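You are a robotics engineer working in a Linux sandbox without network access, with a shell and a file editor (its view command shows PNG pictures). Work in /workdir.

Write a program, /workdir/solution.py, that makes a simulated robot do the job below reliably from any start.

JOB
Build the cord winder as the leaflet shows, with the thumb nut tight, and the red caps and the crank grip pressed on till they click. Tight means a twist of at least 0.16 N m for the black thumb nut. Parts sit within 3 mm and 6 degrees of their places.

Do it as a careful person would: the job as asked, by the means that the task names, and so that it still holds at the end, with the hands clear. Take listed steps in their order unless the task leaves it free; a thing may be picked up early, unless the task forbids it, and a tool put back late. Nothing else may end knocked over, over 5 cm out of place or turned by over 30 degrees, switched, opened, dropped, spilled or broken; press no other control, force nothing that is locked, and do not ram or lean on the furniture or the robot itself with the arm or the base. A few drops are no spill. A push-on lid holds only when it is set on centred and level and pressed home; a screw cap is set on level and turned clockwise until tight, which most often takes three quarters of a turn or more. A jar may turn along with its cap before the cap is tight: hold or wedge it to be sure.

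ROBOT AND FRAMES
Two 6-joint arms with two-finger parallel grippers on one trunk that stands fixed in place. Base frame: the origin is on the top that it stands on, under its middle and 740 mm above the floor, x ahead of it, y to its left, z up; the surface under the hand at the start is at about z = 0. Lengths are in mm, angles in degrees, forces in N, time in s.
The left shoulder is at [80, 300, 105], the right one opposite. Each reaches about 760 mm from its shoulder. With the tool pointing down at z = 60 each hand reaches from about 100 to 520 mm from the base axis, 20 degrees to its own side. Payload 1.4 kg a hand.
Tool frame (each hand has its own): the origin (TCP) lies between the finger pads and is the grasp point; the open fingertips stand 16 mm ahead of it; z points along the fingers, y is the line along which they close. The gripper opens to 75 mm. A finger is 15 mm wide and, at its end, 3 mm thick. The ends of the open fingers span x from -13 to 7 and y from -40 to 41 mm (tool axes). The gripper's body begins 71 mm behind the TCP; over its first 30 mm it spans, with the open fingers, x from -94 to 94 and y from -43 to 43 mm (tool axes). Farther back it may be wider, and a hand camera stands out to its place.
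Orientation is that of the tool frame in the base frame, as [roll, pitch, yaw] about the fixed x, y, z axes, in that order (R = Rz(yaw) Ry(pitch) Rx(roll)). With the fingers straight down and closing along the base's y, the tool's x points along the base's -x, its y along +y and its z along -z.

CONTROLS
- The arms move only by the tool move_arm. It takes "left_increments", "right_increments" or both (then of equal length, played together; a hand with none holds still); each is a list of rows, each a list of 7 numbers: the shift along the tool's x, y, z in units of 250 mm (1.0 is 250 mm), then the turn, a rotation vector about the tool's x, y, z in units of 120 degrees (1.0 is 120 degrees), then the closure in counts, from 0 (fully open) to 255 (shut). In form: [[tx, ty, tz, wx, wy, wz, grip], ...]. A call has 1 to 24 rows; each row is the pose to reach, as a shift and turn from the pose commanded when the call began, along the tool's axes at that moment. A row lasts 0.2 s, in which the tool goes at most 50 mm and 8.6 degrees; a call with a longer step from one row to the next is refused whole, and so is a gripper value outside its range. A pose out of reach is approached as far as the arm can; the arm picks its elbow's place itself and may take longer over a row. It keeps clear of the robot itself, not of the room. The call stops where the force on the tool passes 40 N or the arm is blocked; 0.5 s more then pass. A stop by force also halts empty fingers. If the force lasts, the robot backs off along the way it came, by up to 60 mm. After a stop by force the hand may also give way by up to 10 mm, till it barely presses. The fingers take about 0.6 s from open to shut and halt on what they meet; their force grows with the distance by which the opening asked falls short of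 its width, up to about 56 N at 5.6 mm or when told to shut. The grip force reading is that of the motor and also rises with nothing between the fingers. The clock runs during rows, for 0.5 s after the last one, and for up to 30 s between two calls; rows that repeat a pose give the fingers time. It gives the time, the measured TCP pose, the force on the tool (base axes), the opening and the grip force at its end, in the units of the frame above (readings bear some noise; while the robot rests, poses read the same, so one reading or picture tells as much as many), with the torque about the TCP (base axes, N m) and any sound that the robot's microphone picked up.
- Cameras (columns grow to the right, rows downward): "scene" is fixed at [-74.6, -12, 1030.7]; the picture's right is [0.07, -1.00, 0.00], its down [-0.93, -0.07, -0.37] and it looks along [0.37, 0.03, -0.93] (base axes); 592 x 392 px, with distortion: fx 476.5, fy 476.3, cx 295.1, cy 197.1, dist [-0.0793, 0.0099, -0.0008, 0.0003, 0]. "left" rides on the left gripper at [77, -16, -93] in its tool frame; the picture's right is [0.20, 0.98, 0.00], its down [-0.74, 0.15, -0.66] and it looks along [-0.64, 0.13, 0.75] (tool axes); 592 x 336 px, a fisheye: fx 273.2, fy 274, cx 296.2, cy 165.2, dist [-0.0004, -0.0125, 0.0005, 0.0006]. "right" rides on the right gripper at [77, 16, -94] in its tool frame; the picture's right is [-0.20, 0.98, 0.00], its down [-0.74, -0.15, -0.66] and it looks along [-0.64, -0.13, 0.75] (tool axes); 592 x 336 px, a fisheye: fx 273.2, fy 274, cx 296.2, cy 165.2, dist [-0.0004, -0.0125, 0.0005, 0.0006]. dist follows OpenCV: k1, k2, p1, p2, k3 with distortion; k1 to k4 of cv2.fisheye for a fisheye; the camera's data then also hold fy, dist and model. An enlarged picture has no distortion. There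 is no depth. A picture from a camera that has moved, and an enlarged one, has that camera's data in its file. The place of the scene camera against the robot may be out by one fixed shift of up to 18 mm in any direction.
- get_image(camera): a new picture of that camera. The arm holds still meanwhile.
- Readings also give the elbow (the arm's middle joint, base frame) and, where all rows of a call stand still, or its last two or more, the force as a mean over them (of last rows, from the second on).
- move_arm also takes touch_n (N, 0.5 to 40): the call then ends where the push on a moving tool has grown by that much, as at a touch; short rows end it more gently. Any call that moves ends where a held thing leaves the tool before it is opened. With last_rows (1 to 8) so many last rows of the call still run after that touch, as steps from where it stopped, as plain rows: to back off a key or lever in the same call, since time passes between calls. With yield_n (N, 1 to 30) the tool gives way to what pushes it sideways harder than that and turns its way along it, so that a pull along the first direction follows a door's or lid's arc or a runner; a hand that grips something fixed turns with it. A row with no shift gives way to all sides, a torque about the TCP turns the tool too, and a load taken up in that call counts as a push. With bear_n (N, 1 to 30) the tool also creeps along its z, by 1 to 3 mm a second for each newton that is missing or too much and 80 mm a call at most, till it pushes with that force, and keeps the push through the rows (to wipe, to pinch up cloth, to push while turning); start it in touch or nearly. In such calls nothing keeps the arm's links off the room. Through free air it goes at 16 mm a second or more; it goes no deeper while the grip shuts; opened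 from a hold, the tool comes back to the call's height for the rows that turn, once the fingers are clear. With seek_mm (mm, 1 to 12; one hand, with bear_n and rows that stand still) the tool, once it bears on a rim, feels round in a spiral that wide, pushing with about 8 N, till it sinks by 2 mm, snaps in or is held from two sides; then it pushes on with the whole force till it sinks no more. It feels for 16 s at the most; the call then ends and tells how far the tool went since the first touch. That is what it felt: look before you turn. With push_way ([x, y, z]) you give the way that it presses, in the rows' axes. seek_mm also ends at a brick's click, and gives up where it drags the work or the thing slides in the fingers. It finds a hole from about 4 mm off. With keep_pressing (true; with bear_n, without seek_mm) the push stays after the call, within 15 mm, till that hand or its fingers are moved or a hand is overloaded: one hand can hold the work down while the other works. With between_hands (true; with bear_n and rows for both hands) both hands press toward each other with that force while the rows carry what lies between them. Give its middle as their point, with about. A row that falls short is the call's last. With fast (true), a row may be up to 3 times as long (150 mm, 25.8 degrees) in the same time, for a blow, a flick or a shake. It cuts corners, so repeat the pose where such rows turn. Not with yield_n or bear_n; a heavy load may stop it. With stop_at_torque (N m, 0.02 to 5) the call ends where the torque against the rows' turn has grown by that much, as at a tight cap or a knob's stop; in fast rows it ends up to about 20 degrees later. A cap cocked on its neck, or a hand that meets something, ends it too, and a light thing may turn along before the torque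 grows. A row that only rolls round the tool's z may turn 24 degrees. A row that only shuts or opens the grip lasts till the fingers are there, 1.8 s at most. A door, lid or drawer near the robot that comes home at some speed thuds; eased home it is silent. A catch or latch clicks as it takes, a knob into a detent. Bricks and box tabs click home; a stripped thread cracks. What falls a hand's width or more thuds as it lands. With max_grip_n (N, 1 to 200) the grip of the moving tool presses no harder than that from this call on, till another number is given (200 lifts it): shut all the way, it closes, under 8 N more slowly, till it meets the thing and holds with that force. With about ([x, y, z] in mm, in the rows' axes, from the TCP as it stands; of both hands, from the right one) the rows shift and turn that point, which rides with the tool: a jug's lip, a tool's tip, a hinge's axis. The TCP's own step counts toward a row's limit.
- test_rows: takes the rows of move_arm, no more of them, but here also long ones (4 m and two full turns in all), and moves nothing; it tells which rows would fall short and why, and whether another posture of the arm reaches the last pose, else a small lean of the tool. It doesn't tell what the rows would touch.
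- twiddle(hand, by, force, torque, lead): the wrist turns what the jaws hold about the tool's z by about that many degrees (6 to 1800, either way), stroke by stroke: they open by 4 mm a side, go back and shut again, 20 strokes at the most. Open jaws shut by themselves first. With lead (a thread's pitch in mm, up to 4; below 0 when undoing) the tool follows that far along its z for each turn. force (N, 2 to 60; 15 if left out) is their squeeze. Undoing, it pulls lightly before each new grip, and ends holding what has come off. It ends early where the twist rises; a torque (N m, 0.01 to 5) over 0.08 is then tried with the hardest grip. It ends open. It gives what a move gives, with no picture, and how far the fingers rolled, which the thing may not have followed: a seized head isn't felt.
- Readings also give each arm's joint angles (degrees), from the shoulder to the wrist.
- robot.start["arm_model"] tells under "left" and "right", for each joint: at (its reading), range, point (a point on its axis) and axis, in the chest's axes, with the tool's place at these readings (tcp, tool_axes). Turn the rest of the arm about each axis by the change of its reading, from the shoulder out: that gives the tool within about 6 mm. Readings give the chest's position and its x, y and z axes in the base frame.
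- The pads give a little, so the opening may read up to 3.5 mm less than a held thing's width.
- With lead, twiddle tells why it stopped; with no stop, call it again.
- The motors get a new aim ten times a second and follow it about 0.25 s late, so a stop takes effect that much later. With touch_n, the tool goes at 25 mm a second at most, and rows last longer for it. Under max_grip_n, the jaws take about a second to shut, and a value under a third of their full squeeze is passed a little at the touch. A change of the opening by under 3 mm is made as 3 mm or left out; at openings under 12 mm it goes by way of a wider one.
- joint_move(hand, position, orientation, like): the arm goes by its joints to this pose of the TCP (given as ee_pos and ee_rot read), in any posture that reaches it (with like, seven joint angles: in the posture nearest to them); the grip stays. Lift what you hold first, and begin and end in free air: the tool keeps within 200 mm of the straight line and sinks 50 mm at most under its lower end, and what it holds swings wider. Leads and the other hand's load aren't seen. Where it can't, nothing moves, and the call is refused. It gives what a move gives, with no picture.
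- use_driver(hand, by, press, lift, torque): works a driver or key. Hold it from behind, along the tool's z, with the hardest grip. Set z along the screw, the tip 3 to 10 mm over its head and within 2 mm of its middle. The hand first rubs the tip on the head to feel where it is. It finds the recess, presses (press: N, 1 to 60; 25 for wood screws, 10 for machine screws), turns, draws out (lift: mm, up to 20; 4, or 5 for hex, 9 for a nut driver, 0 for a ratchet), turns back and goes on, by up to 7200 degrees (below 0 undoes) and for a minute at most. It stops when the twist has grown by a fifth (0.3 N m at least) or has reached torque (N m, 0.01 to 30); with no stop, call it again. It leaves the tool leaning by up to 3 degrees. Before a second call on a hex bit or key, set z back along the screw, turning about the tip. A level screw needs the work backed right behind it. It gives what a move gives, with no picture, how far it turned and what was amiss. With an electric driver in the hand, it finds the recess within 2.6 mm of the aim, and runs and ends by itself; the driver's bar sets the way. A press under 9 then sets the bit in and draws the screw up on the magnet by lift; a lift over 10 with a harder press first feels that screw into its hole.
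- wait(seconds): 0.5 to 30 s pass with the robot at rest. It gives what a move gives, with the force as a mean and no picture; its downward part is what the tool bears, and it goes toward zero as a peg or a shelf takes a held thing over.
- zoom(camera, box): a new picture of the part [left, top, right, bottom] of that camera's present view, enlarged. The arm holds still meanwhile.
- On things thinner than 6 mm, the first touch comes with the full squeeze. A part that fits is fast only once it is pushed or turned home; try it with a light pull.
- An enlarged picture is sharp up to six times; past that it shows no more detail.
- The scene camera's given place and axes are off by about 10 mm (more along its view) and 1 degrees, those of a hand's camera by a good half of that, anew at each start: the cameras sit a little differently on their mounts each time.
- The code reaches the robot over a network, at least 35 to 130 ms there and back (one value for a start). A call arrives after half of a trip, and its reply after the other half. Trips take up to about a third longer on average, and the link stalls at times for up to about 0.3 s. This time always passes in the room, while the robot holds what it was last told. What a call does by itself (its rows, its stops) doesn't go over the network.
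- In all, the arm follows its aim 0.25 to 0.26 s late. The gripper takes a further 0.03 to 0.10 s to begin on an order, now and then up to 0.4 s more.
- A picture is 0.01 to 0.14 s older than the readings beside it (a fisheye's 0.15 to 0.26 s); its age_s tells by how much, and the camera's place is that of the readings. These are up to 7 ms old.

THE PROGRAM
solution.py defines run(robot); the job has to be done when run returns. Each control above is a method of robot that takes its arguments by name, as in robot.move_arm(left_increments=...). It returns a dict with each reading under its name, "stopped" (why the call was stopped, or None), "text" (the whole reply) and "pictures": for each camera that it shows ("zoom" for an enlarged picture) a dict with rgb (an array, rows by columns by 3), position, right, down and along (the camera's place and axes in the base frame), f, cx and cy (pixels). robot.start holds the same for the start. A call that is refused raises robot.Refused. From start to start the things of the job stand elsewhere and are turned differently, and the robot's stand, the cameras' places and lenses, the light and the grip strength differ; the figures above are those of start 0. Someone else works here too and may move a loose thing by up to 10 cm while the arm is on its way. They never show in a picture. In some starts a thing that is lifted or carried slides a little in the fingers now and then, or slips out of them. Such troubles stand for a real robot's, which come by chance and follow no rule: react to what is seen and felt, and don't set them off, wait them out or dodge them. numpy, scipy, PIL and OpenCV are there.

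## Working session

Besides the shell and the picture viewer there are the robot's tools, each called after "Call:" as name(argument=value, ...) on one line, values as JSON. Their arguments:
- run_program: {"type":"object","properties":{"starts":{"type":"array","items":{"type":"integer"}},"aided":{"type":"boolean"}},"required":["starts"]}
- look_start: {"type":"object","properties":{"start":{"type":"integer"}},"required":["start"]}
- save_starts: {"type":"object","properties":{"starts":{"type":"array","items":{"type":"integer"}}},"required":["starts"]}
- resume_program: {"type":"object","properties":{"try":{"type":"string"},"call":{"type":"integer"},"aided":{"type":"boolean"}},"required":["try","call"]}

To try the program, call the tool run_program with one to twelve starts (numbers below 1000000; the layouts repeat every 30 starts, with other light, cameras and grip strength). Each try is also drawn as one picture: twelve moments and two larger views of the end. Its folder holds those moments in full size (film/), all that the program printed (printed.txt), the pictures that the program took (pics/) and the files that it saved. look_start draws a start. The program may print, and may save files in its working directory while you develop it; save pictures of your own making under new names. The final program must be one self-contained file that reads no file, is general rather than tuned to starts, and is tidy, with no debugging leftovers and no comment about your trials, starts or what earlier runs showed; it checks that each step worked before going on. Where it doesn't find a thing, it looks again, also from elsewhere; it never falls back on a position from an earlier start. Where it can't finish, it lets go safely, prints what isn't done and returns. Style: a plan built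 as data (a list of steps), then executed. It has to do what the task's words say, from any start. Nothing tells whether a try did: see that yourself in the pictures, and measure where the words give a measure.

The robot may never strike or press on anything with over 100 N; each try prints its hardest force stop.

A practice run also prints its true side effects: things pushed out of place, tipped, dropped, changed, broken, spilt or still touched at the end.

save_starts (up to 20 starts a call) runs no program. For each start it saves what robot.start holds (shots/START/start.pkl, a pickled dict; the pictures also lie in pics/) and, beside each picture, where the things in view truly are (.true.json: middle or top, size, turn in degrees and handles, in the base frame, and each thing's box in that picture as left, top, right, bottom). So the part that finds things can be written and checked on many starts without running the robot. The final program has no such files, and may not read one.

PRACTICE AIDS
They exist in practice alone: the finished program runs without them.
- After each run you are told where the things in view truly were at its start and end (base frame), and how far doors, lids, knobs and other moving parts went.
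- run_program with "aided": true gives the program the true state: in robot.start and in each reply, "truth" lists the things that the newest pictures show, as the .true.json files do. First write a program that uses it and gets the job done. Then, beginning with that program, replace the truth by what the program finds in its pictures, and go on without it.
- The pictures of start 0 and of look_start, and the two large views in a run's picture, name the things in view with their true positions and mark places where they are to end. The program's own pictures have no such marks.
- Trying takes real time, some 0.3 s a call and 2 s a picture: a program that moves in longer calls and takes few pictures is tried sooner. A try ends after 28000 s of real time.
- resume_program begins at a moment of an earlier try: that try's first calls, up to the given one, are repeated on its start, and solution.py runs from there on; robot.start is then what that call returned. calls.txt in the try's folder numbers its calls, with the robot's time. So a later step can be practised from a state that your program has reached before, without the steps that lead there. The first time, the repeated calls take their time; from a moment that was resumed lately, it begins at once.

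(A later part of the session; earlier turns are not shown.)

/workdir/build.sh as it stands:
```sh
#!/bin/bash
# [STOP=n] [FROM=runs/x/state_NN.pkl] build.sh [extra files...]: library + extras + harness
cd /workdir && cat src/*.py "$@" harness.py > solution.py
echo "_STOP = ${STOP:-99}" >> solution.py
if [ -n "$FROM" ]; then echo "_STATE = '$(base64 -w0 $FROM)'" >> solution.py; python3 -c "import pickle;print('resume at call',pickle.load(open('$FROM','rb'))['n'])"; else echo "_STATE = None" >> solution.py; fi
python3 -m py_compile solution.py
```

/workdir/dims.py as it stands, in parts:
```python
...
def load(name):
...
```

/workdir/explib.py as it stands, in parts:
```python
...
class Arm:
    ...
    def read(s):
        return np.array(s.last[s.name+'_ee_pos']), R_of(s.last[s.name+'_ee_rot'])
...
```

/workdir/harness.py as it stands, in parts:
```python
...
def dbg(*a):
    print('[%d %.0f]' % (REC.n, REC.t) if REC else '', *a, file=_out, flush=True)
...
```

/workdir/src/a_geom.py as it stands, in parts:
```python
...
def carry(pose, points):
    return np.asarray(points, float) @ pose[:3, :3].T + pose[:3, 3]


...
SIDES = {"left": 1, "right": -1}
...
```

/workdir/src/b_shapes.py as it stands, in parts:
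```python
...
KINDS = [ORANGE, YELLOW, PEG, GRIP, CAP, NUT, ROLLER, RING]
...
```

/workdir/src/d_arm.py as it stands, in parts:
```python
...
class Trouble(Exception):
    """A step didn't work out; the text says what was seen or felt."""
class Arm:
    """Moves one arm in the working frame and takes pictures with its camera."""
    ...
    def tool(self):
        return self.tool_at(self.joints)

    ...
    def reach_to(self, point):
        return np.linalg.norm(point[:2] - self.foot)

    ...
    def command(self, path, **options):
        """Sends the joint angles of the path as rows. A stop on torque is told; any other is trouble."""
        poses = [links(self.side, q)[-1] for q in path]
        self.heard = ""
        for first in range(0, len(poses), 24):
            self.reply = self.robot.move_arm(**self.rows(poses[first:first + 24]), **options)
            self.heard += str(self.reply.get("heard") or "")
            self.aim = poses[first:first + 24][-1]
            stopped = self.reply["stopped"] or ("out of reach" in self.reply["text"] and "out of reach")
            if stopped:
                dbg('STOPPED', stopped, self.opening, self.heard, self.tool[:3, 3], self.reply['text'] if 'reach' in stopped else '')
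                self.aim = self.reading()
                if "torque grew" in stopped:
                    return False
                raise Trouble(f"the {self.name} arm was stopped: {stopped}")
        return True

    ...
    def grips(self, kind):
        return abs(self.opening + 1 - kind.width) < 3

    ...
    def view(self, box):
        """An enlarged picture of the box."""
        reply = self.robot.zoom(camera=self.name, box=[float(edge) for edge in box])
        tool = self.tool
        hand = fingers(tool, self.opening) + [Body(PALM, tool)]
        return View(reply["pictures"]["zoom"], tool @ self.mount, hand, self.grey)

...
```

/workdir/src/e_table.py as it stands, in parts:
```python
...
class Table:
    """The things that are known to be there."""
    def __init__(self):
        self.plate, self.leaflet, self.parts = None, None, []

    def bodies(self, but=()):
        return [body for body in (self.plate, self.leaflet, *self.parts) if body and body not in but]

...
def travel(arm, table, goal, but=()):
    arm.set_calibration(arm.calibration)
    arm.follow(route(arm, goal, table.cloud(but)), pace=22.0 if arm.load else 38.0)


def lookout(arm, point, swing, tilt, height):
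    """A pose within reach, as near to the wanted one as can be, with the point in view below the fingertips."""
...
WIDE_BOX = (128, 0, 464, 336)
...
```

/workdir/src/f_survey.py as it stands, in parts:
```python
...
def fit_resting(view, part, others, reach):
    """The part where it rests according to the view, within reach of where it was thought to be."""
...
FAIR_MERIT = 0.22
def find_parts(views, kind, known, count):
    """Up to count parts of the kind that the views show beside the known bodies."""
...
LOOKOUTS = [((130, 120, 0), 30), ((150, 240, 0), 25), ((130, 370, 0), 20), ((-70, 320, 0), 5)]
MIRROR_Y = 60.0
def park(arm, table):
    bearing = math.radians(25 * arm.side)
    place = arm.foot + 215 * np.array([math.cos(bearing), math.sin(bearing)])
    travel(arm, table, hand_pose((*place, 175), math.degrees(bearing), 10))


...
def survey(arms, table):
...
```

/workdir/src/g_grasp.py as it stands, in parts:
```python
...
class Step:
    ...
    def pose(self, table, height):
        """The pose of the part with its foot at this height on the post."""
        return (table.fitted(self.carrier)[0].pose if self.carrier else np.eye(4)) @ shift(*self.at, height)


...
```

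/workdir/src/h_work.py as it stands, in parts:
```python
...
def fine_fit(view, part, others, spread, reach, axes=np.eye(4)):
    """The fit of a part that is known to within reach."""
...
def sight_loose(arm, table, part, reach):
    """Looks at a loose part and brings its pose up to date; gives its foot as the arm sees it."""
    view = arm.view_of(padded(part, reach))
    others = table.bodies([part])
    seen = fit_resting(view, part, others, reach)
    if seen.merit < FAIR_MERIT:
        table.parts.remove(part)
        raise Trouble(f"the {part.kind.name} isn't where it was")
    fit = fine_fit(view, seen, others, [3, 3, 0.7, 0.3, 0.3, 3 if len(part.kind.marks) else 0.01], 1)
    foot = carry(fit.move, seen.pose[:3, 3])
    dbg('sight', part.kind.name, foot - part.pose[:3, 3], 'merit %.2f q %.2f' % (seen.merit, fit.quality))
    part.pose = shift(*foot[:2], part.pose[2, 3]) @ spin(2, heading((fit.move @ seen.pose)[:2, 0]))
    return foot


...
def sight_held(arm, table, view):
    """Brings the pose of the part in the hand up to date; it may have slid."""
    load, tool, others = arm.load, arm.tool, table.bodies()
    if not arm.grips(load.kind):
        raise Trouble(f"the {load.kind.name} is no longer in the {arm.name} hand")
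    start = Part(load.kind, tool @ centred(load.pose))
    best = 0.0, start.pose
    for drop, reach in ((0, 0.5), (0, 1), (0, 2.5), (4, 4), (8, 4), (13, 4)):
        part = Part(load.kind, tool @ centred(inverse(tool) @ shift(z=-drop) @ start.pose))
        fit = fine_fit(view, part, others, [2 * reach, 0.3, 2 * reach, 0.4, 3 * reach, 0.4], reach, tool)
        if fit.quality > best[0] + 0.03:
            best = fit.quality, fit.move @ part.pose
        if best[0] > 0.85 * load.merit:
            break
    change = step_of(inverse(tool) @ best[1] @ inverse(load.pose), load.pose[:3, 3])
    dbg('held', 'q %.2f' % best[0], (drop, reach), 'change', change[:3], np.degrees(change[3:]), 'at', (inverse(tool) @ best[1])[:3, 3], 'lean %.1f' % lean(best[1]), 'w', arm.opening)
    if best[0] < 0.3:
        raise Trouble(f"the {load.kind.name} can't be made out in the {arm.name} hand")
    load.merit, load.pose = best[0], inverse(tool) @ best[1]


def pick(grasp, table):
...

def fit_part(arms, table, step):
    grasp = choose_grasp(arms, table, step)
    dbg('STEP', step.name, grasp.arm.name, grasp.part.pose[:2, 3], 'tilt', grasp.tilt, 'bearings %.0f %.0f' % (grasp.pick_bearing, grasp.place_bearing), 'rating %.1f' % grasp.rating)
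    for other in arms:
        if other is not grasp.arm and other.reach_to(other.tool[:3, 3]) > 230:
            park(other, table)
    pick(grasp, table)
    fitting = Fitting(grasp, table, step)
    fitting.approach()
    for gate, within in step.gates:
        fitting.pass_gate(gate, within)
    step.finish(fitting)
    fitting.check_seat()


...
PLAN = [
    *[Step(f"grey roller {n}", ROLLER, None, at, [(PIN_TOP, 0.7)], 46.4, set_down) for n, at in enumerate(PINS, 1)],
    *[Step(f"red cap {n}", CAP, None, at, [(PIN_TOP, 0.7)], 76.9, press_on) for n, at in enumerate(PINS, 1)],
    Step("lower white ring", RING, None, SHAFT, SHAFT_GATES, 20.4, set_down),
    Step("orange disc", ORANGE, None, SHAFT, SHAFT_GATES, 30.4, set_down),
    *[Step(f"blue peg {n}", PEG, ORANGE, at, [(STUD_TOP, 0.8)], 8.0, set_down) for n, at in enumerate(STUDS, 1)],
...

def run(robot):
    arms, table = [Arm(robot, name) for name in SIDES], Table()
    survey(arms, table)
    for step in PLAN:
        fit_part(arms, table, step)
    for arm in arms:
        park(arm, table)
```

View /workdir/tmp/a.png

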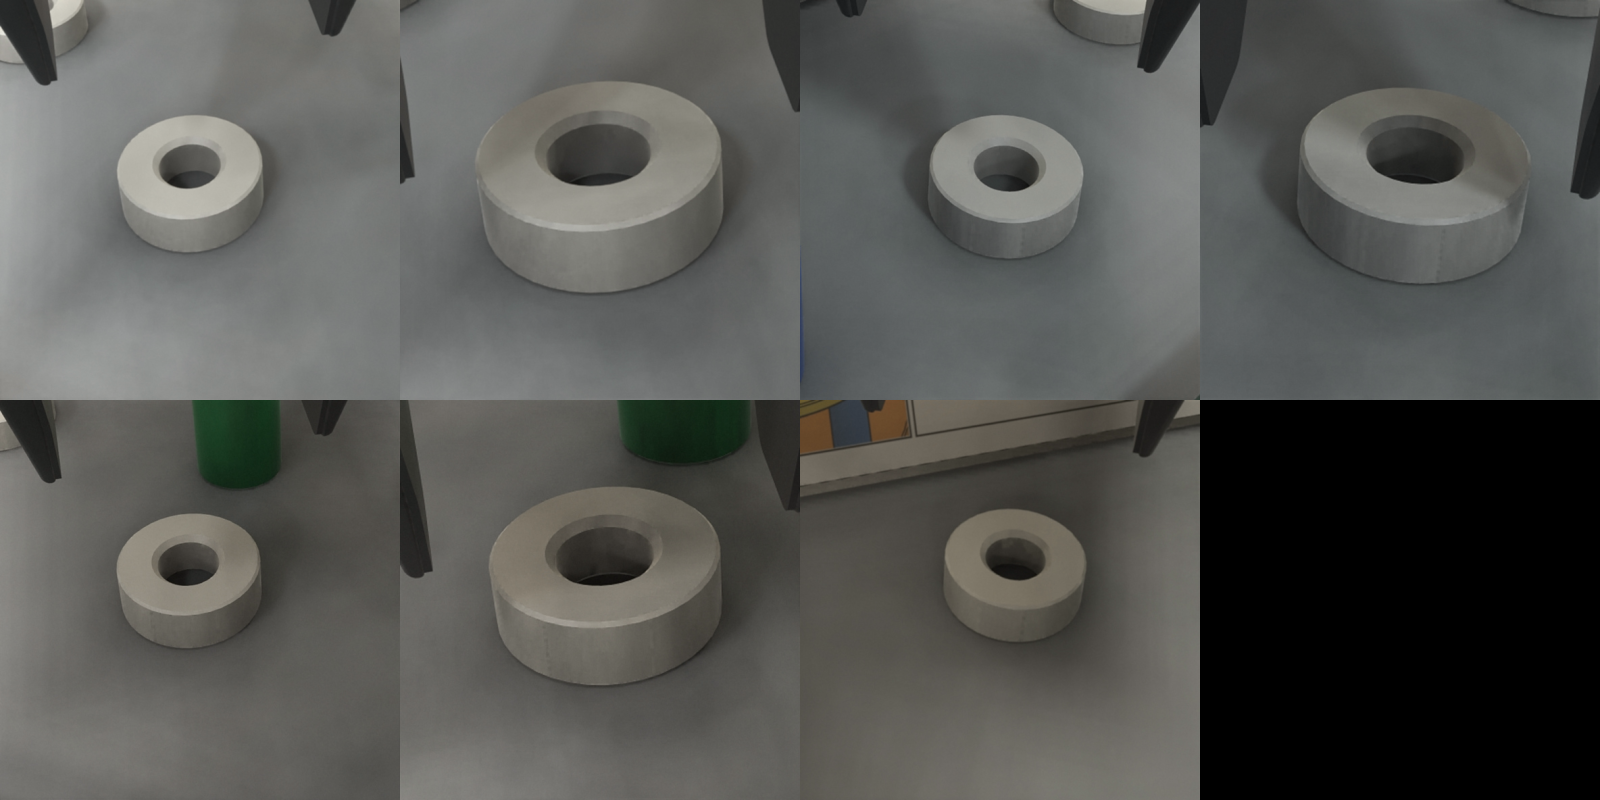

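```bash
cd /workdir && python3 - <<'E'
import re
p='src/h_work.py'; s=open(p).read()
s=s.replace('''    seen = fit_resting(view, part, others, reach)
    if seen.merit < FAIR_MERIT:
        table.parts.remove(part)
        raise Trouble(f"the {part.kind.name} isn't where it was")
    fit = fine_fit(view, seen, others, [3, 3, 0.7, 0.3, 0.3, 3 if len(part.kind.marks) else 0.01], 1)
    foot = carry(fit.move, seen.pose[:3, 3])
    dbg('sight', part.kind.name, foot - part.pose[:3, 3], 'merit %.2f q %.2f' % (seen.merit, fit.quality))
''','''    seen = fit_resting(view, part, others, reach)
    fit = fine_fit(view, seen, others, [3, 3, 0.7, 0.3, 0.3, 3 if len(part.kind.marks) else 0.01], 1)
    foot = carry(fit.move, seen.pose[:3, 3])
    dbg('sight', part.kind.name, foot - part.pose[:3, 3], 'merit %.2f q %.2f' % (seen.merit, fit.quality))
    if seen.merit < FAIR_MERIT and fit.quality < 0.5:
        table.lose(part)
        raise Trouble(f"the {part.kind.name} isn't where it was")
''')
s=s.replace('''    if not arm.grips(load.kind):
        raise Trouble(f"the {load.kind.name} is no longer in the {arm.name} hand")
    start =''','''    if not arm.grips(load.kind):
        raise Trouble(f"the {load.kind.name} is no longer in the {arm.name} hand")
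    start =''')
s=s[:s.index('def run(robot):')]+'''def find_missing(arms, table):
    """Looks for the parts whose place isn't known: where they were last, then everywhere."""
    places = [(point, 0, 25) for point in table.hints]
    for swing in (0, 30, -30):
        for side in (1, -1):
            places += [((x, y if side > 0 else MIRROR_Y - y, z), swing, tilt) for (x, y, z), tilt in LOOKOUTS]
    views = []
    for point, swing, tilt in places:
        if not table.missing():
            break
        arm = min(arms, key=lambda arm: arm.reach_to(np.array(point)))
        make_room(arms, table, arm)
        try:
            travel(arm, table, lookout(arm, point, swing, tilt, 180))
        except Trouble:
            continue
        views = views[-3:] + [arm.view(WIDE_BOX)]
        for kind, count in table.missing():
            table.parts += find_parts(views, kind, table.bodies(), count)
    table.hints = []


def recover(arms, table):
    for arm in arms:
        if arm.load and arm.grips(arm.load.kind):
            raise Trouble("still held")
        if arm.load:
            table.hints.append(arm.tool[:3, 3] * [1, 1, 0])
            arm.load = None
            dbg('LOST', arm.tool[:3, 3])
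            arm.robot.get_image(camera="scene")
            raise Trouble("lost")
    find_missing(arms, table)


def build(arms, table, steps):
    for step in steps:
        for tries_left in range(4, -1, -1):
            try:
                fit_part(arms, table, step)
                break
            except Trouble as trouble:
                dbg('TROUBLE', trouble)
                print(f"{step.name}: {trouble}")
                if not tries_left:
                    raise
                recover(arms, table)
    for arm in arms:
        park(arm, table)


def run(robot):
    arms, table = [Arm(robot, name) for name in SIDES], Table()
    survey(arms, table)
    find_missing(arms, table)
    build(arms, table, PLAN)
'''
s=s.replace('''def fit_part(arms, table, step):''','''def make_room(arms, table, arm):
    for other in arms:
        if other is not arm and other.reach_to(other.tool[:3, 3]) > 230:
            park(other, table)


def fit_part(arms, table, step):''')
s=s.replace('''    for other in arms:
        if other is not grasp.arm and other.reach_to(other.tool[:3, 3]) > 230:
            park(other, table)
    pick(''','''    make_room(arms, table, grasp.arm)
    pick(''')
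open(p,'w').write(s)
p='src/e_table.py'; s=open(p).read()
s=s.replace('''        self.plate, self.leaflet, self.parts = None, None, []
''','''        self.plate, self.leaflet, self.parts, self.hints = None, None, [], []

    def lose(self, part):
        """Forgets a part, but not where it was."""
        self.parts.remove(part)
        self.hints.append(part.pose[:3, 3])

    def missing(self):
        counts = [(kind, kind.count - sum(part.kind is kind for part in self.parts)) for kind in KINDS]
        return [(kind, count) for kind, count in counts if count > 0]
''')
open(p,'w').write(s)
p='src/d_arm.py'; s=open(p).read()
s=s.replace('''            self.aim = poses[first:first + 24][-1]
''','''            self.aim = poses[first:first + 24][-1]
            if self.heard not in ('', 'snap'): dbg('HEARD', self.heard)
''')
open(p,'w').write(s)
E
./build.sh && echo ok
```

```text
ok
```

Call:
run_program(starts=[0,1,2,3,4,5,6,7,8,9])

```text
start 0: the program ran to its end; ended at 831 s after 568 calls; force stops 0; side effects: wind knob is still touched; picture: runs/024_start0/film.png
truly, at the start (base frame, mm): orange disc middle [220.0, 218.0, 16.0], turned -95.0 degrees; yellow disc middle [274.0, -310.0, 14.0], turned -92.0 degrees; white ring middle [504.0, 40.0, 5.0], turned -77.0 degrees; white ring middle [461.0, -28.0, 5.0], turned -55.0 degrees; blue peg middle [336.0, 276.0, 31.0], turned -78.0 degrees; blue peg middle [398.0, 213.0, 31.0], turned -121.0 degrees; blue peg middle [463.0, 133.0, 31.0], turned -80.0 degrees; blue peg middle [529.0, 298.0, 31.0], turned -121.0 degrees; blue peg middle [468.0, 241.0, 31.0], turned -53.0 degrees; blue peg middle [410.0, 148.0, 31.0], turned -58.0 degrees; grey roller middle [446.0, -265.0,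 15.0], turned -83.0 degrees; grey roller middle [469.0, -324.0, 15.0], turned -93.0 degrees; black thumb nut middle [450.0, -116.0, 9.0], turned -111.0 degrees; green crank grip middle [506.0, -93.0, 20.0], turned -108.0 degrees; red cap middle [415.0, -338.0, 8.0], turned -60.0 degrees; red cap middle [530.0, -189.0, 8.0], turned -108.0 degrees
truly, at the end (base frame, mm): orange disc middle [333.0, -5.0, 47.0], turned -157.0 degrees; yellow disc middle [333.0, -5.0, 103.0], turned -98.0 degrees; white ring middle [333.0, -5.0, 122.0], turned -106.0 degrees; white ring middle [333.0, -5.0, 25.0], turned -41.0 degrees; blue peg middle [374.0, -36.0, 71.0], turned -130.0 degrees; blue peg middle [381.0, 15.0, 72.0], turned 174.0 degrees; blue peg middle [285.0, -25.0, 68.0], turned -113.0 degrees; blue peg middle [326.0, -56.0, 69.0], turned 165.0 degrees; blue peg middle [292.0, 27.0, 68.0], turned -106.0 degrees; blue peg middle [340.0, 47.0, 70.0], turned -87.0 degrees; grey roller middle [354.0, -145.0, 61.0], turned -60.0 degrees; grey roller middle [312.0, -145.0, 61.0], turned -77.0 degrees; black thumb nut middle [333.0, -5.0, 136.0], turned -109.0 degrees; green crank grip middle [273.0, 2.0, 116.0], turned -79.0 degrees; red cap middle [354.0, -145.0, 85.0], turned -26.0 degrees; red cap middle [312.0, -145.0, 85.0], turned -89.0 degrees
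green crank grip: the green crank grip doesn't click
^^
  File "solution.py", line 1665, in run
    build(arms, table, PLAN)
    ~~~~~^^^^^^^^^^^^^^^^^^^
  File "solution.py", line 1656, in build
    recover(arms, table)
    ~~~~~~~^^^^^^^^^^^^^
  File "solution.py", line 1635, in recover
    raise Trouble("still held")
<run_path>.Trouble: still held

start 1: the program ran to its end; ended at 441 s after 376 calls; force stops 0; side effects: wind peg5 is still touched; picture: runs/024_start1/film.png
truly, at the start (base frame, mm): orange disc middle [265.0, 194.0, 16.0], turned -121.0 degrees; yellow disc middle [295.0, -356.0, 14.0], turned -118.0 degrees; white ring middle [453.0, 38.0, 5.0], turned -93.0 degrees; white ring middle [487.0, -32.0, 5.0], turned -94.0 degrees; blue peg middle [434.0, 299.0, 31.0], turned -120.0 degrees; blue peg middle [445.0, 181.0, 31.0], turned -87.0 degrees; blue peg middle [451.0, 97.0, 31.0], turned -126.0 degrees; blue peg middle [408.0, 223.0, 31.0], turned -111.0 degrees; blue peg middle [402.0, 137.0, 31.0], turned -61.0 degrees; blue peg middle [498.0, 124.0, 31.0], turned -111.0 degrees; grey roller middle [466.0, -229.0, 15.0], turned -112.0 degrees; grey roller middle [466.0, -291.0, 15.0], turned -100.0 degrees; black thumb nut middle [452.0, -87.0, 9.0], turned -75.0 degrees; green crank grip middle [426.0, -172.0, 20.0], turned -86.0 degrees; red cap middle [466.0, -176.0, 8.0], turned -117.0 degrees; red cap middle [525.0, -324.0, 8.0], turned -124.0 degrees
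truly, at the end (base frame, mm): orange disc middle [333.0, -4.0, 46.0], turned -147.0 degrees; yellow disc middle [295.0, -356.0, 14.0], turned -118.0 degrees; white ring middle [333.0, -5.0, 25.0], turned -25.0 degrees; white ring middle [487.0, -32.0, 5.0], turned -94.0 degrees; blue peg middle [331.0, 47.0, 69.0], turned -157.0 degrees; blue peg middle [289.0, -32.0, 69.0], turned -120.0 degrees; blue peg middle [336.0, -56.0, 69.0], turned -168.0 degrees; blue peg middle [377.0, 23.0, 69.0], turned 154.0 degrees; blue peg middle [287.0, 19.0, 69.0], turned -85.0 degrees; blue peg middle [379.0, -28.0, 89.0], turned -131.0 degrees; grey roller middle [312.0, -145.0, 61.0], turned -110.0 degrees; grey roller middle [354.0, -145.0, 61.0], turned -75.0 degrees; black thumb nut middle [452.0, -87.0, 9.0], turned -75.0 degrees; green crank grip middle [426.0, -172.0, 20.0], turned -86.0 degrees; red cap middle [354.0, -145.0, 85.0], turned -107.0 degrees; red cap middle [312.0, -145.0, 85.0], turned -91.0 degrees
orange disc: the orange disc isn't where it was
blue peg 6: the left camera doesn't show the winder where it should be
^^
  File "solution.py", line 1665, in run
    build(arms, table, PLAN)
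    ~~~~~^^^^^^^^^^^^^^^^^^^
  File "solution.py", line 1656, in build
    recover(arms, table)
    ~~~~~~~^^^^^^^^^^^^^
  File "solution.py", line 1635, in recover
    raise Trouble("still held")
<run_path>.Trouble: still held

start 2: the program ran to its end; ended at 236 s after 201 calls; force stops 0; side effects: wind lower is still touched; picture: runs/024_start2/film.png
truly, at the start (base frame, mm): orange disc middle [251.0, 225.0, 16.0], turned -124.0 degrees; yellow disc middle [229.0, -284.0, 14.0], turned -117.0 degrees; white ring middle [498.0, 31.0, 5.0], turned -93.0 degrees; white ring middle [443.0, 12.0, 5.0], turned -56.0 degrees; blue peg middle [388.0, 246.0, 31.0], turned -112.0 degrees; blue peg middle [402.0, 109.0, 31.0], turned -86.0 degrees; blue peg middle [518.0, 84.0, 31.0], turned -78.0 degrees; blue peg middle [455.0, 307.0, 31.0], turned -102.0 degrees; blue peg middle [466.0, 238.0, 31.0], turned -52.0 degrees; blue peg middle [404.0, 160.0, 31.0], turned -93.0 degrees; grey roller middle [382.0, -270.0, 15.0], turned -54.0 degrees; grey roller middle [400.0, -378.0, 15.0], turned -78.0 degrees; black thumb nut middle [438.0, -112.0, 9.0], turned -90.0 degrees; green crank grip middle [522.0, -39.0, 20.0], turned -66.0 degrees; red cap middle [579.0, -236.0, 8.0], turned -103.0 degrees; red cap middle [457.0, -293.0, 8.0], turned -78.0 degrees
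truly, at the end (base frame, mm): orange disc middle [330.0, -7.0, 170.0], turned -148.0 degrees; yellow disc middle [229.0, -284.0, 14.0], turned -117.0 degrees; white ring middle [498.0, 31.0, 5.0], turned -93.0 degrees; white ring middle [333.0, -5.0, 25.0], turned -79.0 degrees; blue peg middle [388.0, 246.0, 31.0], turned -112.0 degrees; blue peg middle [402.0, 109.0, 31.0], turned -86.0 degrees; blue peg middle [518.0, 84.0, 31.0], turned -78.0 degrees; blue peg middle [455.0, 307.0, 31.0], turned -102.0 degrees; blue peg middle [466.0, 238.0, 31.0], turned -52.0 degrees; blue peg middle [404.0, 160.0, 31.0], turned -93.0 degrees; grey roller middle [354.0, -145.0, 61.0], turned -30.0 degrees; grey roller middle [312.0, -145.0, 61.0], turned -52.0 degrees; black thumb nut middle [438.0, -112.0, 9.0], turned -90.0 degrees; green crank grip middle [522.0, -39.0, 20.0], turned -66.0 degrees; red cap middle [312.0, -145.0, 85.0], turned -78.0 degrees; red cap middle [354.0, -145.0, 85.0], turned -50.0 degrees
orange disc: the right camera doesn't show the winder where it should be
^^
  File "solution.py", line 1665, in run
    build(arms, table, PLAN)
    ~~~~~^^^^^^^^^^^^^^^^^^^
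  File "solution.py", line 1656, in build
    recover(arms, table)
    ~~~~~~~^^^^^^^^^^^^^
  File "solution.py", line 1635, in recover
    raise Trouble("still held")
<run_path>.Trouble: still held

start 3: the program ran to its end; ended at 898 s after 587 calls; force stops 0; side effects: wind knob is still touched; picture: runs/024_start3/film.png
truly, at the start (base frame, mm): orange disc middle [305.0, 232.0, 16.0], turned -71.0 degrees; yellow disc middle [264.0, -313.0, 14.0], turned -104.0 degrees; white ring middle [505.0, 41.0, 5.0], turned -77.0 degrees; white ring middle [459.0, -36.0, 5.0], turned -69.0 degrees; blue peg middle [445.0, 257.0, 31.0], turned -69.0 degrees; blue peg middle [464.0, 182.0, 31.0], turned -79.0 degrees; blue peg middle [353.0, 108.0, 31.0], turned -89.0 degrees; blue peg middle [435.0, 315.0, 31.0], turned -118.0 degrees; blue peg middle [449.0, 140.0, 31.0], turned -120.0 degrees; blue peg middle [490.0, 143.0, 31.0], turned -79.0 degrees; grey roller middle [404.0, -234.0, 15.0], turned -107.0 degrees; grey roller middle [574.0, -259.0, 15.0], turned -58.0 degrees; black thumb nut middle [489.0, -100.0, 9.0], turned -56.0 degrees; green crank grip middle [506.0, -31.0, 20.0], turned -94.0 degrees; red cap middle [451.0, -171.0, 8.0], turned -114.0 degrees; red cap middle [519.0, -336.0, 8.0], turned -86.0 degrees
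truly, at the end (base frame, mm): orange disc middle [333.0, -5.0, 47.0], turned -94.0 degrees; yellow disc middle [333.0, -5.0, 103.0], turned -94.0 degrees; white ring middle [333.0, -5.0, 122.0], turned -102.0 degrees; white ring middle [333.0, -5.0, 25.0], turned -57.0 degrees; blue peg middle [376.0, -34.0, 71.0], turned -116.0 degrees; blue peg middle [337.0, 47.0, 70.0], turned -105.0 degrees; blue peg middle [286.0, -28.0, 68.0], turned -115.0 degrees; blue peg middle [329.0, -57.0, 69.0], turned 158.0 degrees; blue peg middle [380.0, 18.0, 72.0], turned -175.0 degrees; blue peg middle [290.0, 24.0, 68.0], turned -108.0 degrees; grey roller middle [354.0, -145.0, 61.0], turned -89.0 degrees; grey roller middle [312.0, -145.0, 61.0], turned -51.0 degrees; black thumb nut middle [333.0, -5.0, 136.0], turned -43.0 degrees; green crank grip middle [273.0, -1.0, 116.0], turned -80.0 degrees; red cap middle [354.0, -145.0, 85.0], turned -106.0 degrees; red cap middle [312.0, -145.0, 85.0], turned -49.0 degrees
green crank grip: the green crank grip doesn't click
^^
  File "solution.py", line 1665, in run
    build(arms, table, PLAN)
    ~~~~~^^^^^^^^^^^^^^^^^^^
  File "solution.py", line 1656, in build
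    recover(arms, table)
    ~~~~~~~^^^^^^^^^^^^^
  File "solution.py", line 1635, in recover
    raise Trouble("still held")
<run_path>.Trouble: still held

start 4: the program ran to its end; ended at 857 s after 558 calls; force stops 0; side effects: none; picture: runs/024_start4/film.png
truly, at the start (base frame, mm): orange disc middle [197.0, 175.0, 16.0], turned -97.0 degrees; yellow disc middle [294.0, -293.0, 14.0], turned -108.0 degrees; white ring middle [449.0, 38.0, 5.0], turned -81.0 degrees; white ring middle [488.0, -32.0, 5.0], turned -126.0 degrees; blue peg middle [365.0, 146.0, 31.0], turned -65.0 degrees; blue peg middle [418.0, 227.0, 31.0], turned -90.0 degrees; blue peg middle [404.0, 117.0, 31.0], turned -87.0 degrees; blue peg middle [520.0, 272.0, 31.0], turned -85.0 degrees; blue peg middle [511.0, 232.0, 31.0], turned -124.0 degrees; blue peg middle [473.0, 156.0, 31.0], turned -58.0 degrees; grey roller middle [523.0, -128.0, 15.0], turned -54.0 degrees; grey roller middle [464.0, -265.0, 15.0], turned -77.0 degrees; black thumb nut middle [461.0, -102.0, 9.0], turned -66.0 degrees; green crank grip middle [466.0, -184.0, 20.0], turned -95.0 degrees; red cap middle [550.0, -269.0, 8.0], turned -96.0 degrees; red cap middle [555.0, -231.0, 8.0], turned -104.0 degrees
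truly, at the end (base frame, mm): orange disc middle [333.0, -5.0, 46.0], turned -156.0 degrees; yellow disc middle [333.0, -5.0, 102.0], turned -96.0 degrees; white ring middle [333.0, -5.0, 25.0], turned -104.0 degrees; white ring middle [333.0, -5.0, 121.0], turned -138.0 degrees; blue peg middle [286.0, -26.0, 69.0], turned -93.0 degrees; blue peg middle [328.0, -56.0, 69.0], turned -158.0 degrees; blue peg middle [375.0, -35.0, 69.0], turned -111.0 degrees; blue peg middle [291.0, 25.0, 69.0], turned -141.0 degrees; blue peg middle [339.0, 47.0, 69.0], turned -166.0 degrees; blue peg middle [381.0, 16.0, 69.0], turned -117.0 degrees; grey roller middle [312.0, -145.0, 61.0], turned -63.0 degrees; grey roller middle [354.0, -145.0, 61.0], turned -53.0 degrees; black thumb nut middle [333.0, -5.0, 136.0], turned -72.0 degrees; green crank grip middle [274.0, 2.0, 116.0], turned -56.0 degrees; red cap middle [354.0, -145.0, 85.0], turned -73.0 degrees; red cap middle [312.0, -145.0, 85.0], turned -80.0 degrees

start 5: the program ran to its end; ended at 448 s after 365 calls; force stops 0; side effects: none; picture: runs/024_start5/film.png
truly, at the start (base frame, mm): orange disc middle [197.0, 149.0, 16.0], turned -118.0 degrees; yellow disc middle [225.0, -338.0, 14.0], turned -115.0 degrees; white ring middle [441.0, 75.0, 5.0], turned -109.0 degrees; white ring middle [461.0, 21.0, 5.0], turned -77.0 degrees; blue peg middle [548.0, 200.0, 31.0], turned -104.0 degrees; blue peg middle [398.0, 163.0, 31.0], turned -69.0 degrees; blue peg middle [514.0, 26.0, 31.0], turned -83.0 degrees; blue peg middle [432.0, 270.0, 31.0], turned -63.0 degrees; blue peg middle [461.0, 163.0, 31.0], turned -78.0 degrees; blue peg middle [400.0, 212.0, 31.0], turned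 -118.0 degrees; grey roller middle [461.0, -226.0, 15.0], turned -90.0 degrees; grey roller middle [375.0, -350.0, 15.0], turned -103.0 degrees; black thumb nut middle [474.0, -84.0, 9.0], turned -111.0 degrees; green crank grip middle [395.0, -260.0, 20.0], turned -103.0 degrees; red cap middle [540.0, -247.0, 8.0], turned -120.0 degrees; red cap middle [425.0, -392.0, 8.0], turned -53.0 degrees
truly, at the end (base frame, mm): orange disc middle [333.0, -5.0, 46.0], turned -89.0 degrees; yellow disc middle [225.0, -338.0, 14.0], turned -115.0 degrees; white ring middle [333.0, -5.0, 25.0], turned -124.0 degrees; white ring middle [461.0, 21.0, 5.0], turned -77.0 degrees; blue peg middle [289.0, -32.0, 69.0], turned -148.0 degrees; blue peg middle [377.0, 23.0, 69.0], turned -117.0 degrees; blue peg middle [334.0, -57.0, 69.0], turned -124.0 degrees; blue peg middle [332.0, 47.0, 69.0], turned -100.0 degrees; blue peg middle [287.0, 20.0, 69.0], turned -110.0 degrees; blue peg middle [379.0, -30.0, 69.0], turned -148.0 degrees; grey roller middle [312.0, -145.0, 61.0], turned -80.0 degrees; grey roller middle [354.0, -145.0, 61.0], turned -67.0 degrees; black thumb nut middle [474.0, -84.0, 9.0], turned -111.0 degrees; green crank grip middle [395.0, -260.0, 20.0], turned -103.0 degrees; red cap middle [312.0, -145.0, 85.0], turned -100.0 degrees; red cap middle [354.0, -145.0, 85.0], turned -16.0 degrees
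yellow disc: no hand can take a yellow disc to its place
yellow disc: no hand can take a yellow disc to its place
yellow disc: no hand can take a yellow disc to its place
yellow disc: no hand can take a yellow disc to its place
yellow disc: no hand can take a yellow disc to its place
it_part(arms, table, step)
  File "solution.py", line 1584, in fit_part
    grasp = choose_grasp(arms, table, step)
  File "solution.py", line 1298, in choose_grasp
    raise Trouble(f"no hand can take a {step.kind.name} to its place")
<run_path>.Trouble: no hand can take a yellow disc to its place

start 6: the program ran to its end; ended at 397 s after 337 calls; force stops 0; side effects: wind peg4 is still touched; picture: runs/024_start6/film.png
truly, at the start (base frame, mm): orange disc middle [276.0, 236.0, 16.0], turned -72.0 degrees; yellow disc middle [312.0, -354.0, 14.0], turned -82.0 degrees; white ring middle [475.0, 44.0, 5.0], turned -81.0 degrees; white ring middle [492.0, -15.0, 5.0], turned -76.0 degrees; blue peg middle [436.0, 245.0, 31.0], turned -95.0 degrees; blue peg middle [412.0, 202.0, 31.0], turned -74.0 degrees; blue peg middle [374.0, 106.0, 31.0], turned -116.0 degrees; blue peg middle [402.0, 330.0, 31.0], turned -100.0 degrees; blue peg middle [469.0, 127.0, 31.0], turned -84.0 degrees; blue peg middle [514.0, 92.0, 31.0], turned -69.0 degrees; grey roller middle [443.0, -234.0, 15.0], turned -109.0 degrees; grey roller middle [573.0, -203.0, 15.0], turned -66.0 degrees; black thumb nut middle [466.0, -84.0, 9.0], turned -121.0 degrees; green crank grip middle [454.0, -176.0, 20.0], turned -117.0 degrees; red cap middle [443.0, -325.0, 8.0], turned -76.0 degrees; red cap middle [511.0, -226.0, 8.0], turned -68.0 degrees
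truly, at the end (base frame, mm): orange disc middle [333.0, -5.0, 46.0], turned -88.0 degrees; yellow disc middle [312.0, -354.0, 14.0], turned -82.0 degrees; white ring middle [333.0, -5.0, 25.0], turned -109.0 degrees; white ring middle [492.0, -15.0, 5.0], turned -76.0 degrees; blue peg middle [331.0, 47.0, 69.0], turned -129.0 degrees; blue peg middle [379.0, -29.0, 69.0], turned -103.0 degrees; blue peg middle [377.0, 22.0, 69.0], turned -155.0 degrees; blue peg middle [335.0, -57.0, 69.0], turned 163.0 degrees; blue peg middle [287.0, 19.0, 74.0], turned -113.0 degrees; blue peg middle [514.0, 92.0, 31.0], turned -69.0 degrees; grey roller middle [354.0, -145.0, 61.0], turned -90.0 degrees; grey roller middle [312.0, -145.0, 61.0], turned -81.0 degrees; black thumb nut middle [466.0, -84.0, 9.0], turned -121.0 degrees; green crank grip middle [454.0, -176.0, 20.0], turned -117.0 degrees; red cap middle [354.0, -145.0, 85.0], turned -43.0 degrees; red cap middle [312.0, -145.0, 85.0], turned -45.0 degrees
blue peg 5: the blue peg 5 sticks on its post
^^
  File "solution.py", line 1665, in run
    build(arms, table, PLAN)
    ~~~~~^^^^^^^^^^^^^^^^^^^
  File "solution.py", line 1656, in build
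    recover(arms, table)
    ~~~~~~~^^^^^^^^^^^^^
  File "solution.py", line 1635, in recover
    raise Trouble("still held")
<run_path>.Trouble: still held

start 7: the program ran to its end; ended at 224 s after 184 calls; force stops 0; side effects: wind lower is still touched; picture: runs/024_start7/film.png
truly, at the start (base frame, mm): orange disc middle [230.0, 218.0, 16.0], turned -119.0 degrees; yellow disc middle [254.0, -323.0, 14.0], turned -57.0 degrees; white ring middle [463.0, 82.0, 5.0], turned -100.0 degrees; white ring middle [438.0, 28.0, 5.0], turned -69.0 degrees; blue peg middle [382.0, 240.0, 31.0], turned -80.0 degrees; blue peg middle [377.0, 185.0, 31.0], turned -121.0 degrees; blue peg middle [366.0, 125.0, 31.0], turned -86.0 degrees; blue peg middle [550.0, 237.0, 31.0], turned -79.0 degrees; blue peg middle [508.0, 226.0, 31.0], turned -86.0 degrees; blue peg middle [450.0, 133.0, 31.0], turned -91.0 degrees; grey roller middle [406.0, -243.0, 15.0], turned -126.0 degrees; grey roller middle [438.0, -314.0, 15.0], turned -113.0 degrees; black thumb nut middle [480.0, -76.0, 9.0], turned -100.0 degrees; green crank grip middle [464.0, -126.0, 20.0], turned -90.0 degrees; red cap middle [480.0, -244.0, 8.0], turned -58.0 degrees; red cap middle [385.0, -305.0, 8.0], turned -105.0 degrees
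truly, at the end (base frame, mm): orange disc middle [332.0, -4.0, 174.0], turned -90.0 degrees; yellow disc middle [254.0, -323.0, 14.0], turned -57.0 degrees; white ring middle [333.0, -5.0, 25.0], turned -100.0 degrees; white ring middle [438.0, 28.0, 5.0], turned -69.0 degrees; blue peg middle [382.0, 240.0, 31.0], turned -80.0 degrees; blue peg middle [377.0, 185.0, 31.0], turned -121.0 degrees; blue peg middle [366.0, 125.0, 31.0], turned -86.0 degrees; blue peg middle [550.0, 237.0, 31.0], turned -79.0 degrees; blue peg middle [508.0, 226.0, 31.0], turned -86.0 degrees; blue peg middle [450.0, 133.0, 31.0], turned -91.0 degrees; grey roller middle [354.0, -145.0, 61.0], turned -108.0 degrees; grey roller middle [312.0, -145.0, 61.0], turned -101.0 degrees; black thumb nut middle [480.0, -76.0, 9.0], turned -100.0 degrees; green crank grip middle [464.0, -126.0, 20.0], turned -90.0 degrees; red cap middle [312.0, -145.0, 85.0], turned -34.0 degrees; red cap middle [354.0, -145.0, 85.0], turned -75.0 degrees
orange disc: the left camera doesn't show the winder where it should be
^^
  File "solution.py", line 1665, in run
    build(arms, table, PLAN)
    ~~~~~^^^^^^^^^^^^^^^^^^^
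  File "solution.py", line 1656, in build
    recover(arms, table)
    ~~~~~~~^^^^^^^^^^^^^
  File "solution.py", line 1635, in recover
    raise Trouble("still held")
<run_path>.Trouble: still held

start 8: the program ran to its end; ended at 405 s after 334 calls; force stops 0; side effects: wind peg4 is still touched; picture: runs/024_start8/film.png
truly, at the start (base frame, mm): orange disc middle [223.0, 208.0, 16.0], turned -108.0 degrees; yellow disc middle [239.0, -339.0, 14.0], turned -114.0 degrees; white ring middle [487.0, 38.0, 5.0], turned -104.0 degrees; white ring middle [432.0, 6.0, 5.0], turned -89.0 degrees; blue peg middle [362.0, 251.0, 31.0], turned -119.0 degrees; blue peg middle [431.0, 195.0, 31.0], turned -100.0 degrees; blue peg middle [450.0, 97.0, 31.0], turned -59.0 degrees; blue peg middle [434.0, 154.0, 31.0], turned -111.0 degrees; blue peg middle [490.0, 206.0, 31.0], turned -116.0 degrees; blue peg middle [517.0, 85.0, 31.0], turned -98.0 degrees; grey roller middle [464.0, -233.0, 15.0], turned -115.0 degrees; grey roller middle [388.0, -335.0, 15.0], turned -88.0 degrees; black thumb nut middle [459.0, -85.0, 9.0], turned -113.0 degrees; green crank grip middle [496.0, -177.0, 20.0], turned -64.0 degrees; red cap middle [471.0, -305.0, 8.0], turned -83.0 degrees; red cap middle [520.0, -324.0, 8.0], turned -99.0 degrees
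truly, at the end (base frame, mm): orange disc middle [332.0, -5.0, 46.0], turned -148.0 degrees; yellow disc middle [239.0, -339.0, 14.0], turned -114.0 degrees; white ring middle [487.0, 38.0, 5.0], turned -104.0 degrees; white ring middle [333.0, -5.0, 25.0], turned -112.0 degrees; blue peg middle [287.0, 20.0, 69.0], turned -159.0 degrees; blue peg middle [288.0, -32.0, 69.0], turned -147.0 degrees; blue peg middle [450.0, 97.0, 31.0], turned -59.0 degrees; blue peg middle [334.0, -57.0, 69.0], turned -161.0 degrees; blue peg middle [377.0, -29.0, 82.0], turned -149.0 degrees; blue peg middle [517.0, 85.0, 31.0], turned -98.0 degrees; grey roller middle [312.0, -145.0, 61.0], turned -113.0 degrees; grey roller middle [354.0, -145.0, 61.0], turned -54.0 degrees; black thumb nut middle [459.0, -85.0, 9.0], turned -113.0 degrees; green crank grip middle [496.0, -177.0, 20.0], turned -64.0 degrees; red cap middle [354.0, -145.0, 85.0], turned -52.0 degrees; red cap middle [312.0, -145.0, 85.0], turned -65.0 degrees
blue peg 4: the blue peg 4 doesn't go onto its post
^^
  File "solution.py", line 1665, in run
    build(arms, table, PLAN)
    ~~~~~^^^^^^^^^^^^^^^^^^^
  File "solution.py", line 1656, in build
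    recover(arms, table)
    ~~~~~~~^^^^^^^^^^^^^
  File "solution.py", line 1635, in recover
    raise Trouble("still held")
<run_path>.Trouble: still held

start 9: the program ran to its end; ended at 450 s after 356 calls; force stops 0; side effects: none; picture: runs/024_start9/film.png
truly, at the start (base frame, mm): orange disc middle [261.0, 163.0, 16.0], turned -83.0 degrees; yellow disc middle [237.0, -284.0, 14.0], turned -96.0 degrees; white ring middle [462.0, 89.0, 5.0], turned -81.0 degrees; white ring middle [480.0, -39.0, 5.0], turned -106.0 degrees; blue peg middle [379.0, 230.0, 31.0], turned -68.0 degrees; blue peg middle [515.0, 86.0, 31.0], turned -108.0 degrees; blue peg middle [416.0, 147.0, 31.0], turned -57.0 degrees; blue peg middle [516.0, 297.0, 31.0], turned -86.0 degrees; blue peg middle [434.0, 229.0, 31.0], turned -123.0 degrees; blue peg middle [532.0, 149.0, 31.0], turned -71.0 degrees; grey roller middle [441.0, -237.0, 15.0], turned -95.0 degrees; grey roller middle [382.0, -246.0, 15.0], turned -101.0 degrees; black thumb nut middle [466.0, -96.0, 9.0], turned -69.0 degrees; green crank grip middle [530.0, -68.0, 20.0], turned -104.0 degrees; red cap middle [391.0, -320.0, 8.0], turned -84.0 degrees; red cap middle [509.0, -301.0, 8.0], turned -80.0 degrees
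truly, at the end (base frame, mm): orange disc middle [333.0, -5.0, 46.0], turned -89.0 degrees; yellow disc middle [237.0, -284.0, 14.0], turned -96.0 degrees; white ring middle [333.0, -5.0, 25.0], turned -107.0 degrees; white ring middle [480.0, -39.0, 5.0], turned -106.0 degrees; blue peg middle [377.0, 22.0, 69.0], turned -125.0 degrees; blue peg middle [379.0, -30.0, 69.0], turned -130.0 degrees; blue peg middle [288.0, 20.0, 69.0], turned -83.0 degrees; blue peg middle [289.0, -32.0, 69.0], turned -137.0 degrees; blue peg middle [332.0, 47.0, 69.0], turned -152.0 degrees; blue peg middle [334.0, -57.0, 69.0], turned -124.0 degrees; grey roller middle [312.0, -145.0, 61.0], turned -93.0 degrees; grey roller middle [354.0, -145.0, 61.0], turned -82.0 degrees; black thumb nut middle [466.0, -96.0, 9.0], turned -69.0 degrees; green crank grip middle [530.0, -68.0, 20.0], turned -104.0 degrees; red cap middle [354.0, -145.0, 85.0], turned -52.0 degrees; red cap middle [312.0, -145.0, 85.0], turned -48.0 degrees
orange disc: the orange disc isn't where it was
blue peg 6: the left camera doesn't show the winder where it should be
blue peg 6: no hand can take a blue peg to its place
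blue peg 6: no hand can take a blue peg to its place
blue peg 6: no hand can take a blue peg to its place
blue peg 6: no hand can take a blue peg to its place
 _fit_part(arms, table, step)
  File "solution.py", line 1584, in fit_part
    grasp = choose_grasp(arms, table, step)
  File "solution.py", line 1298, in choose_grasp
    raise Trouble(f"no hand can take a {step.kind.name} to its place")
<run_path>.Trouble: no hand can take a blue peg to its place
```

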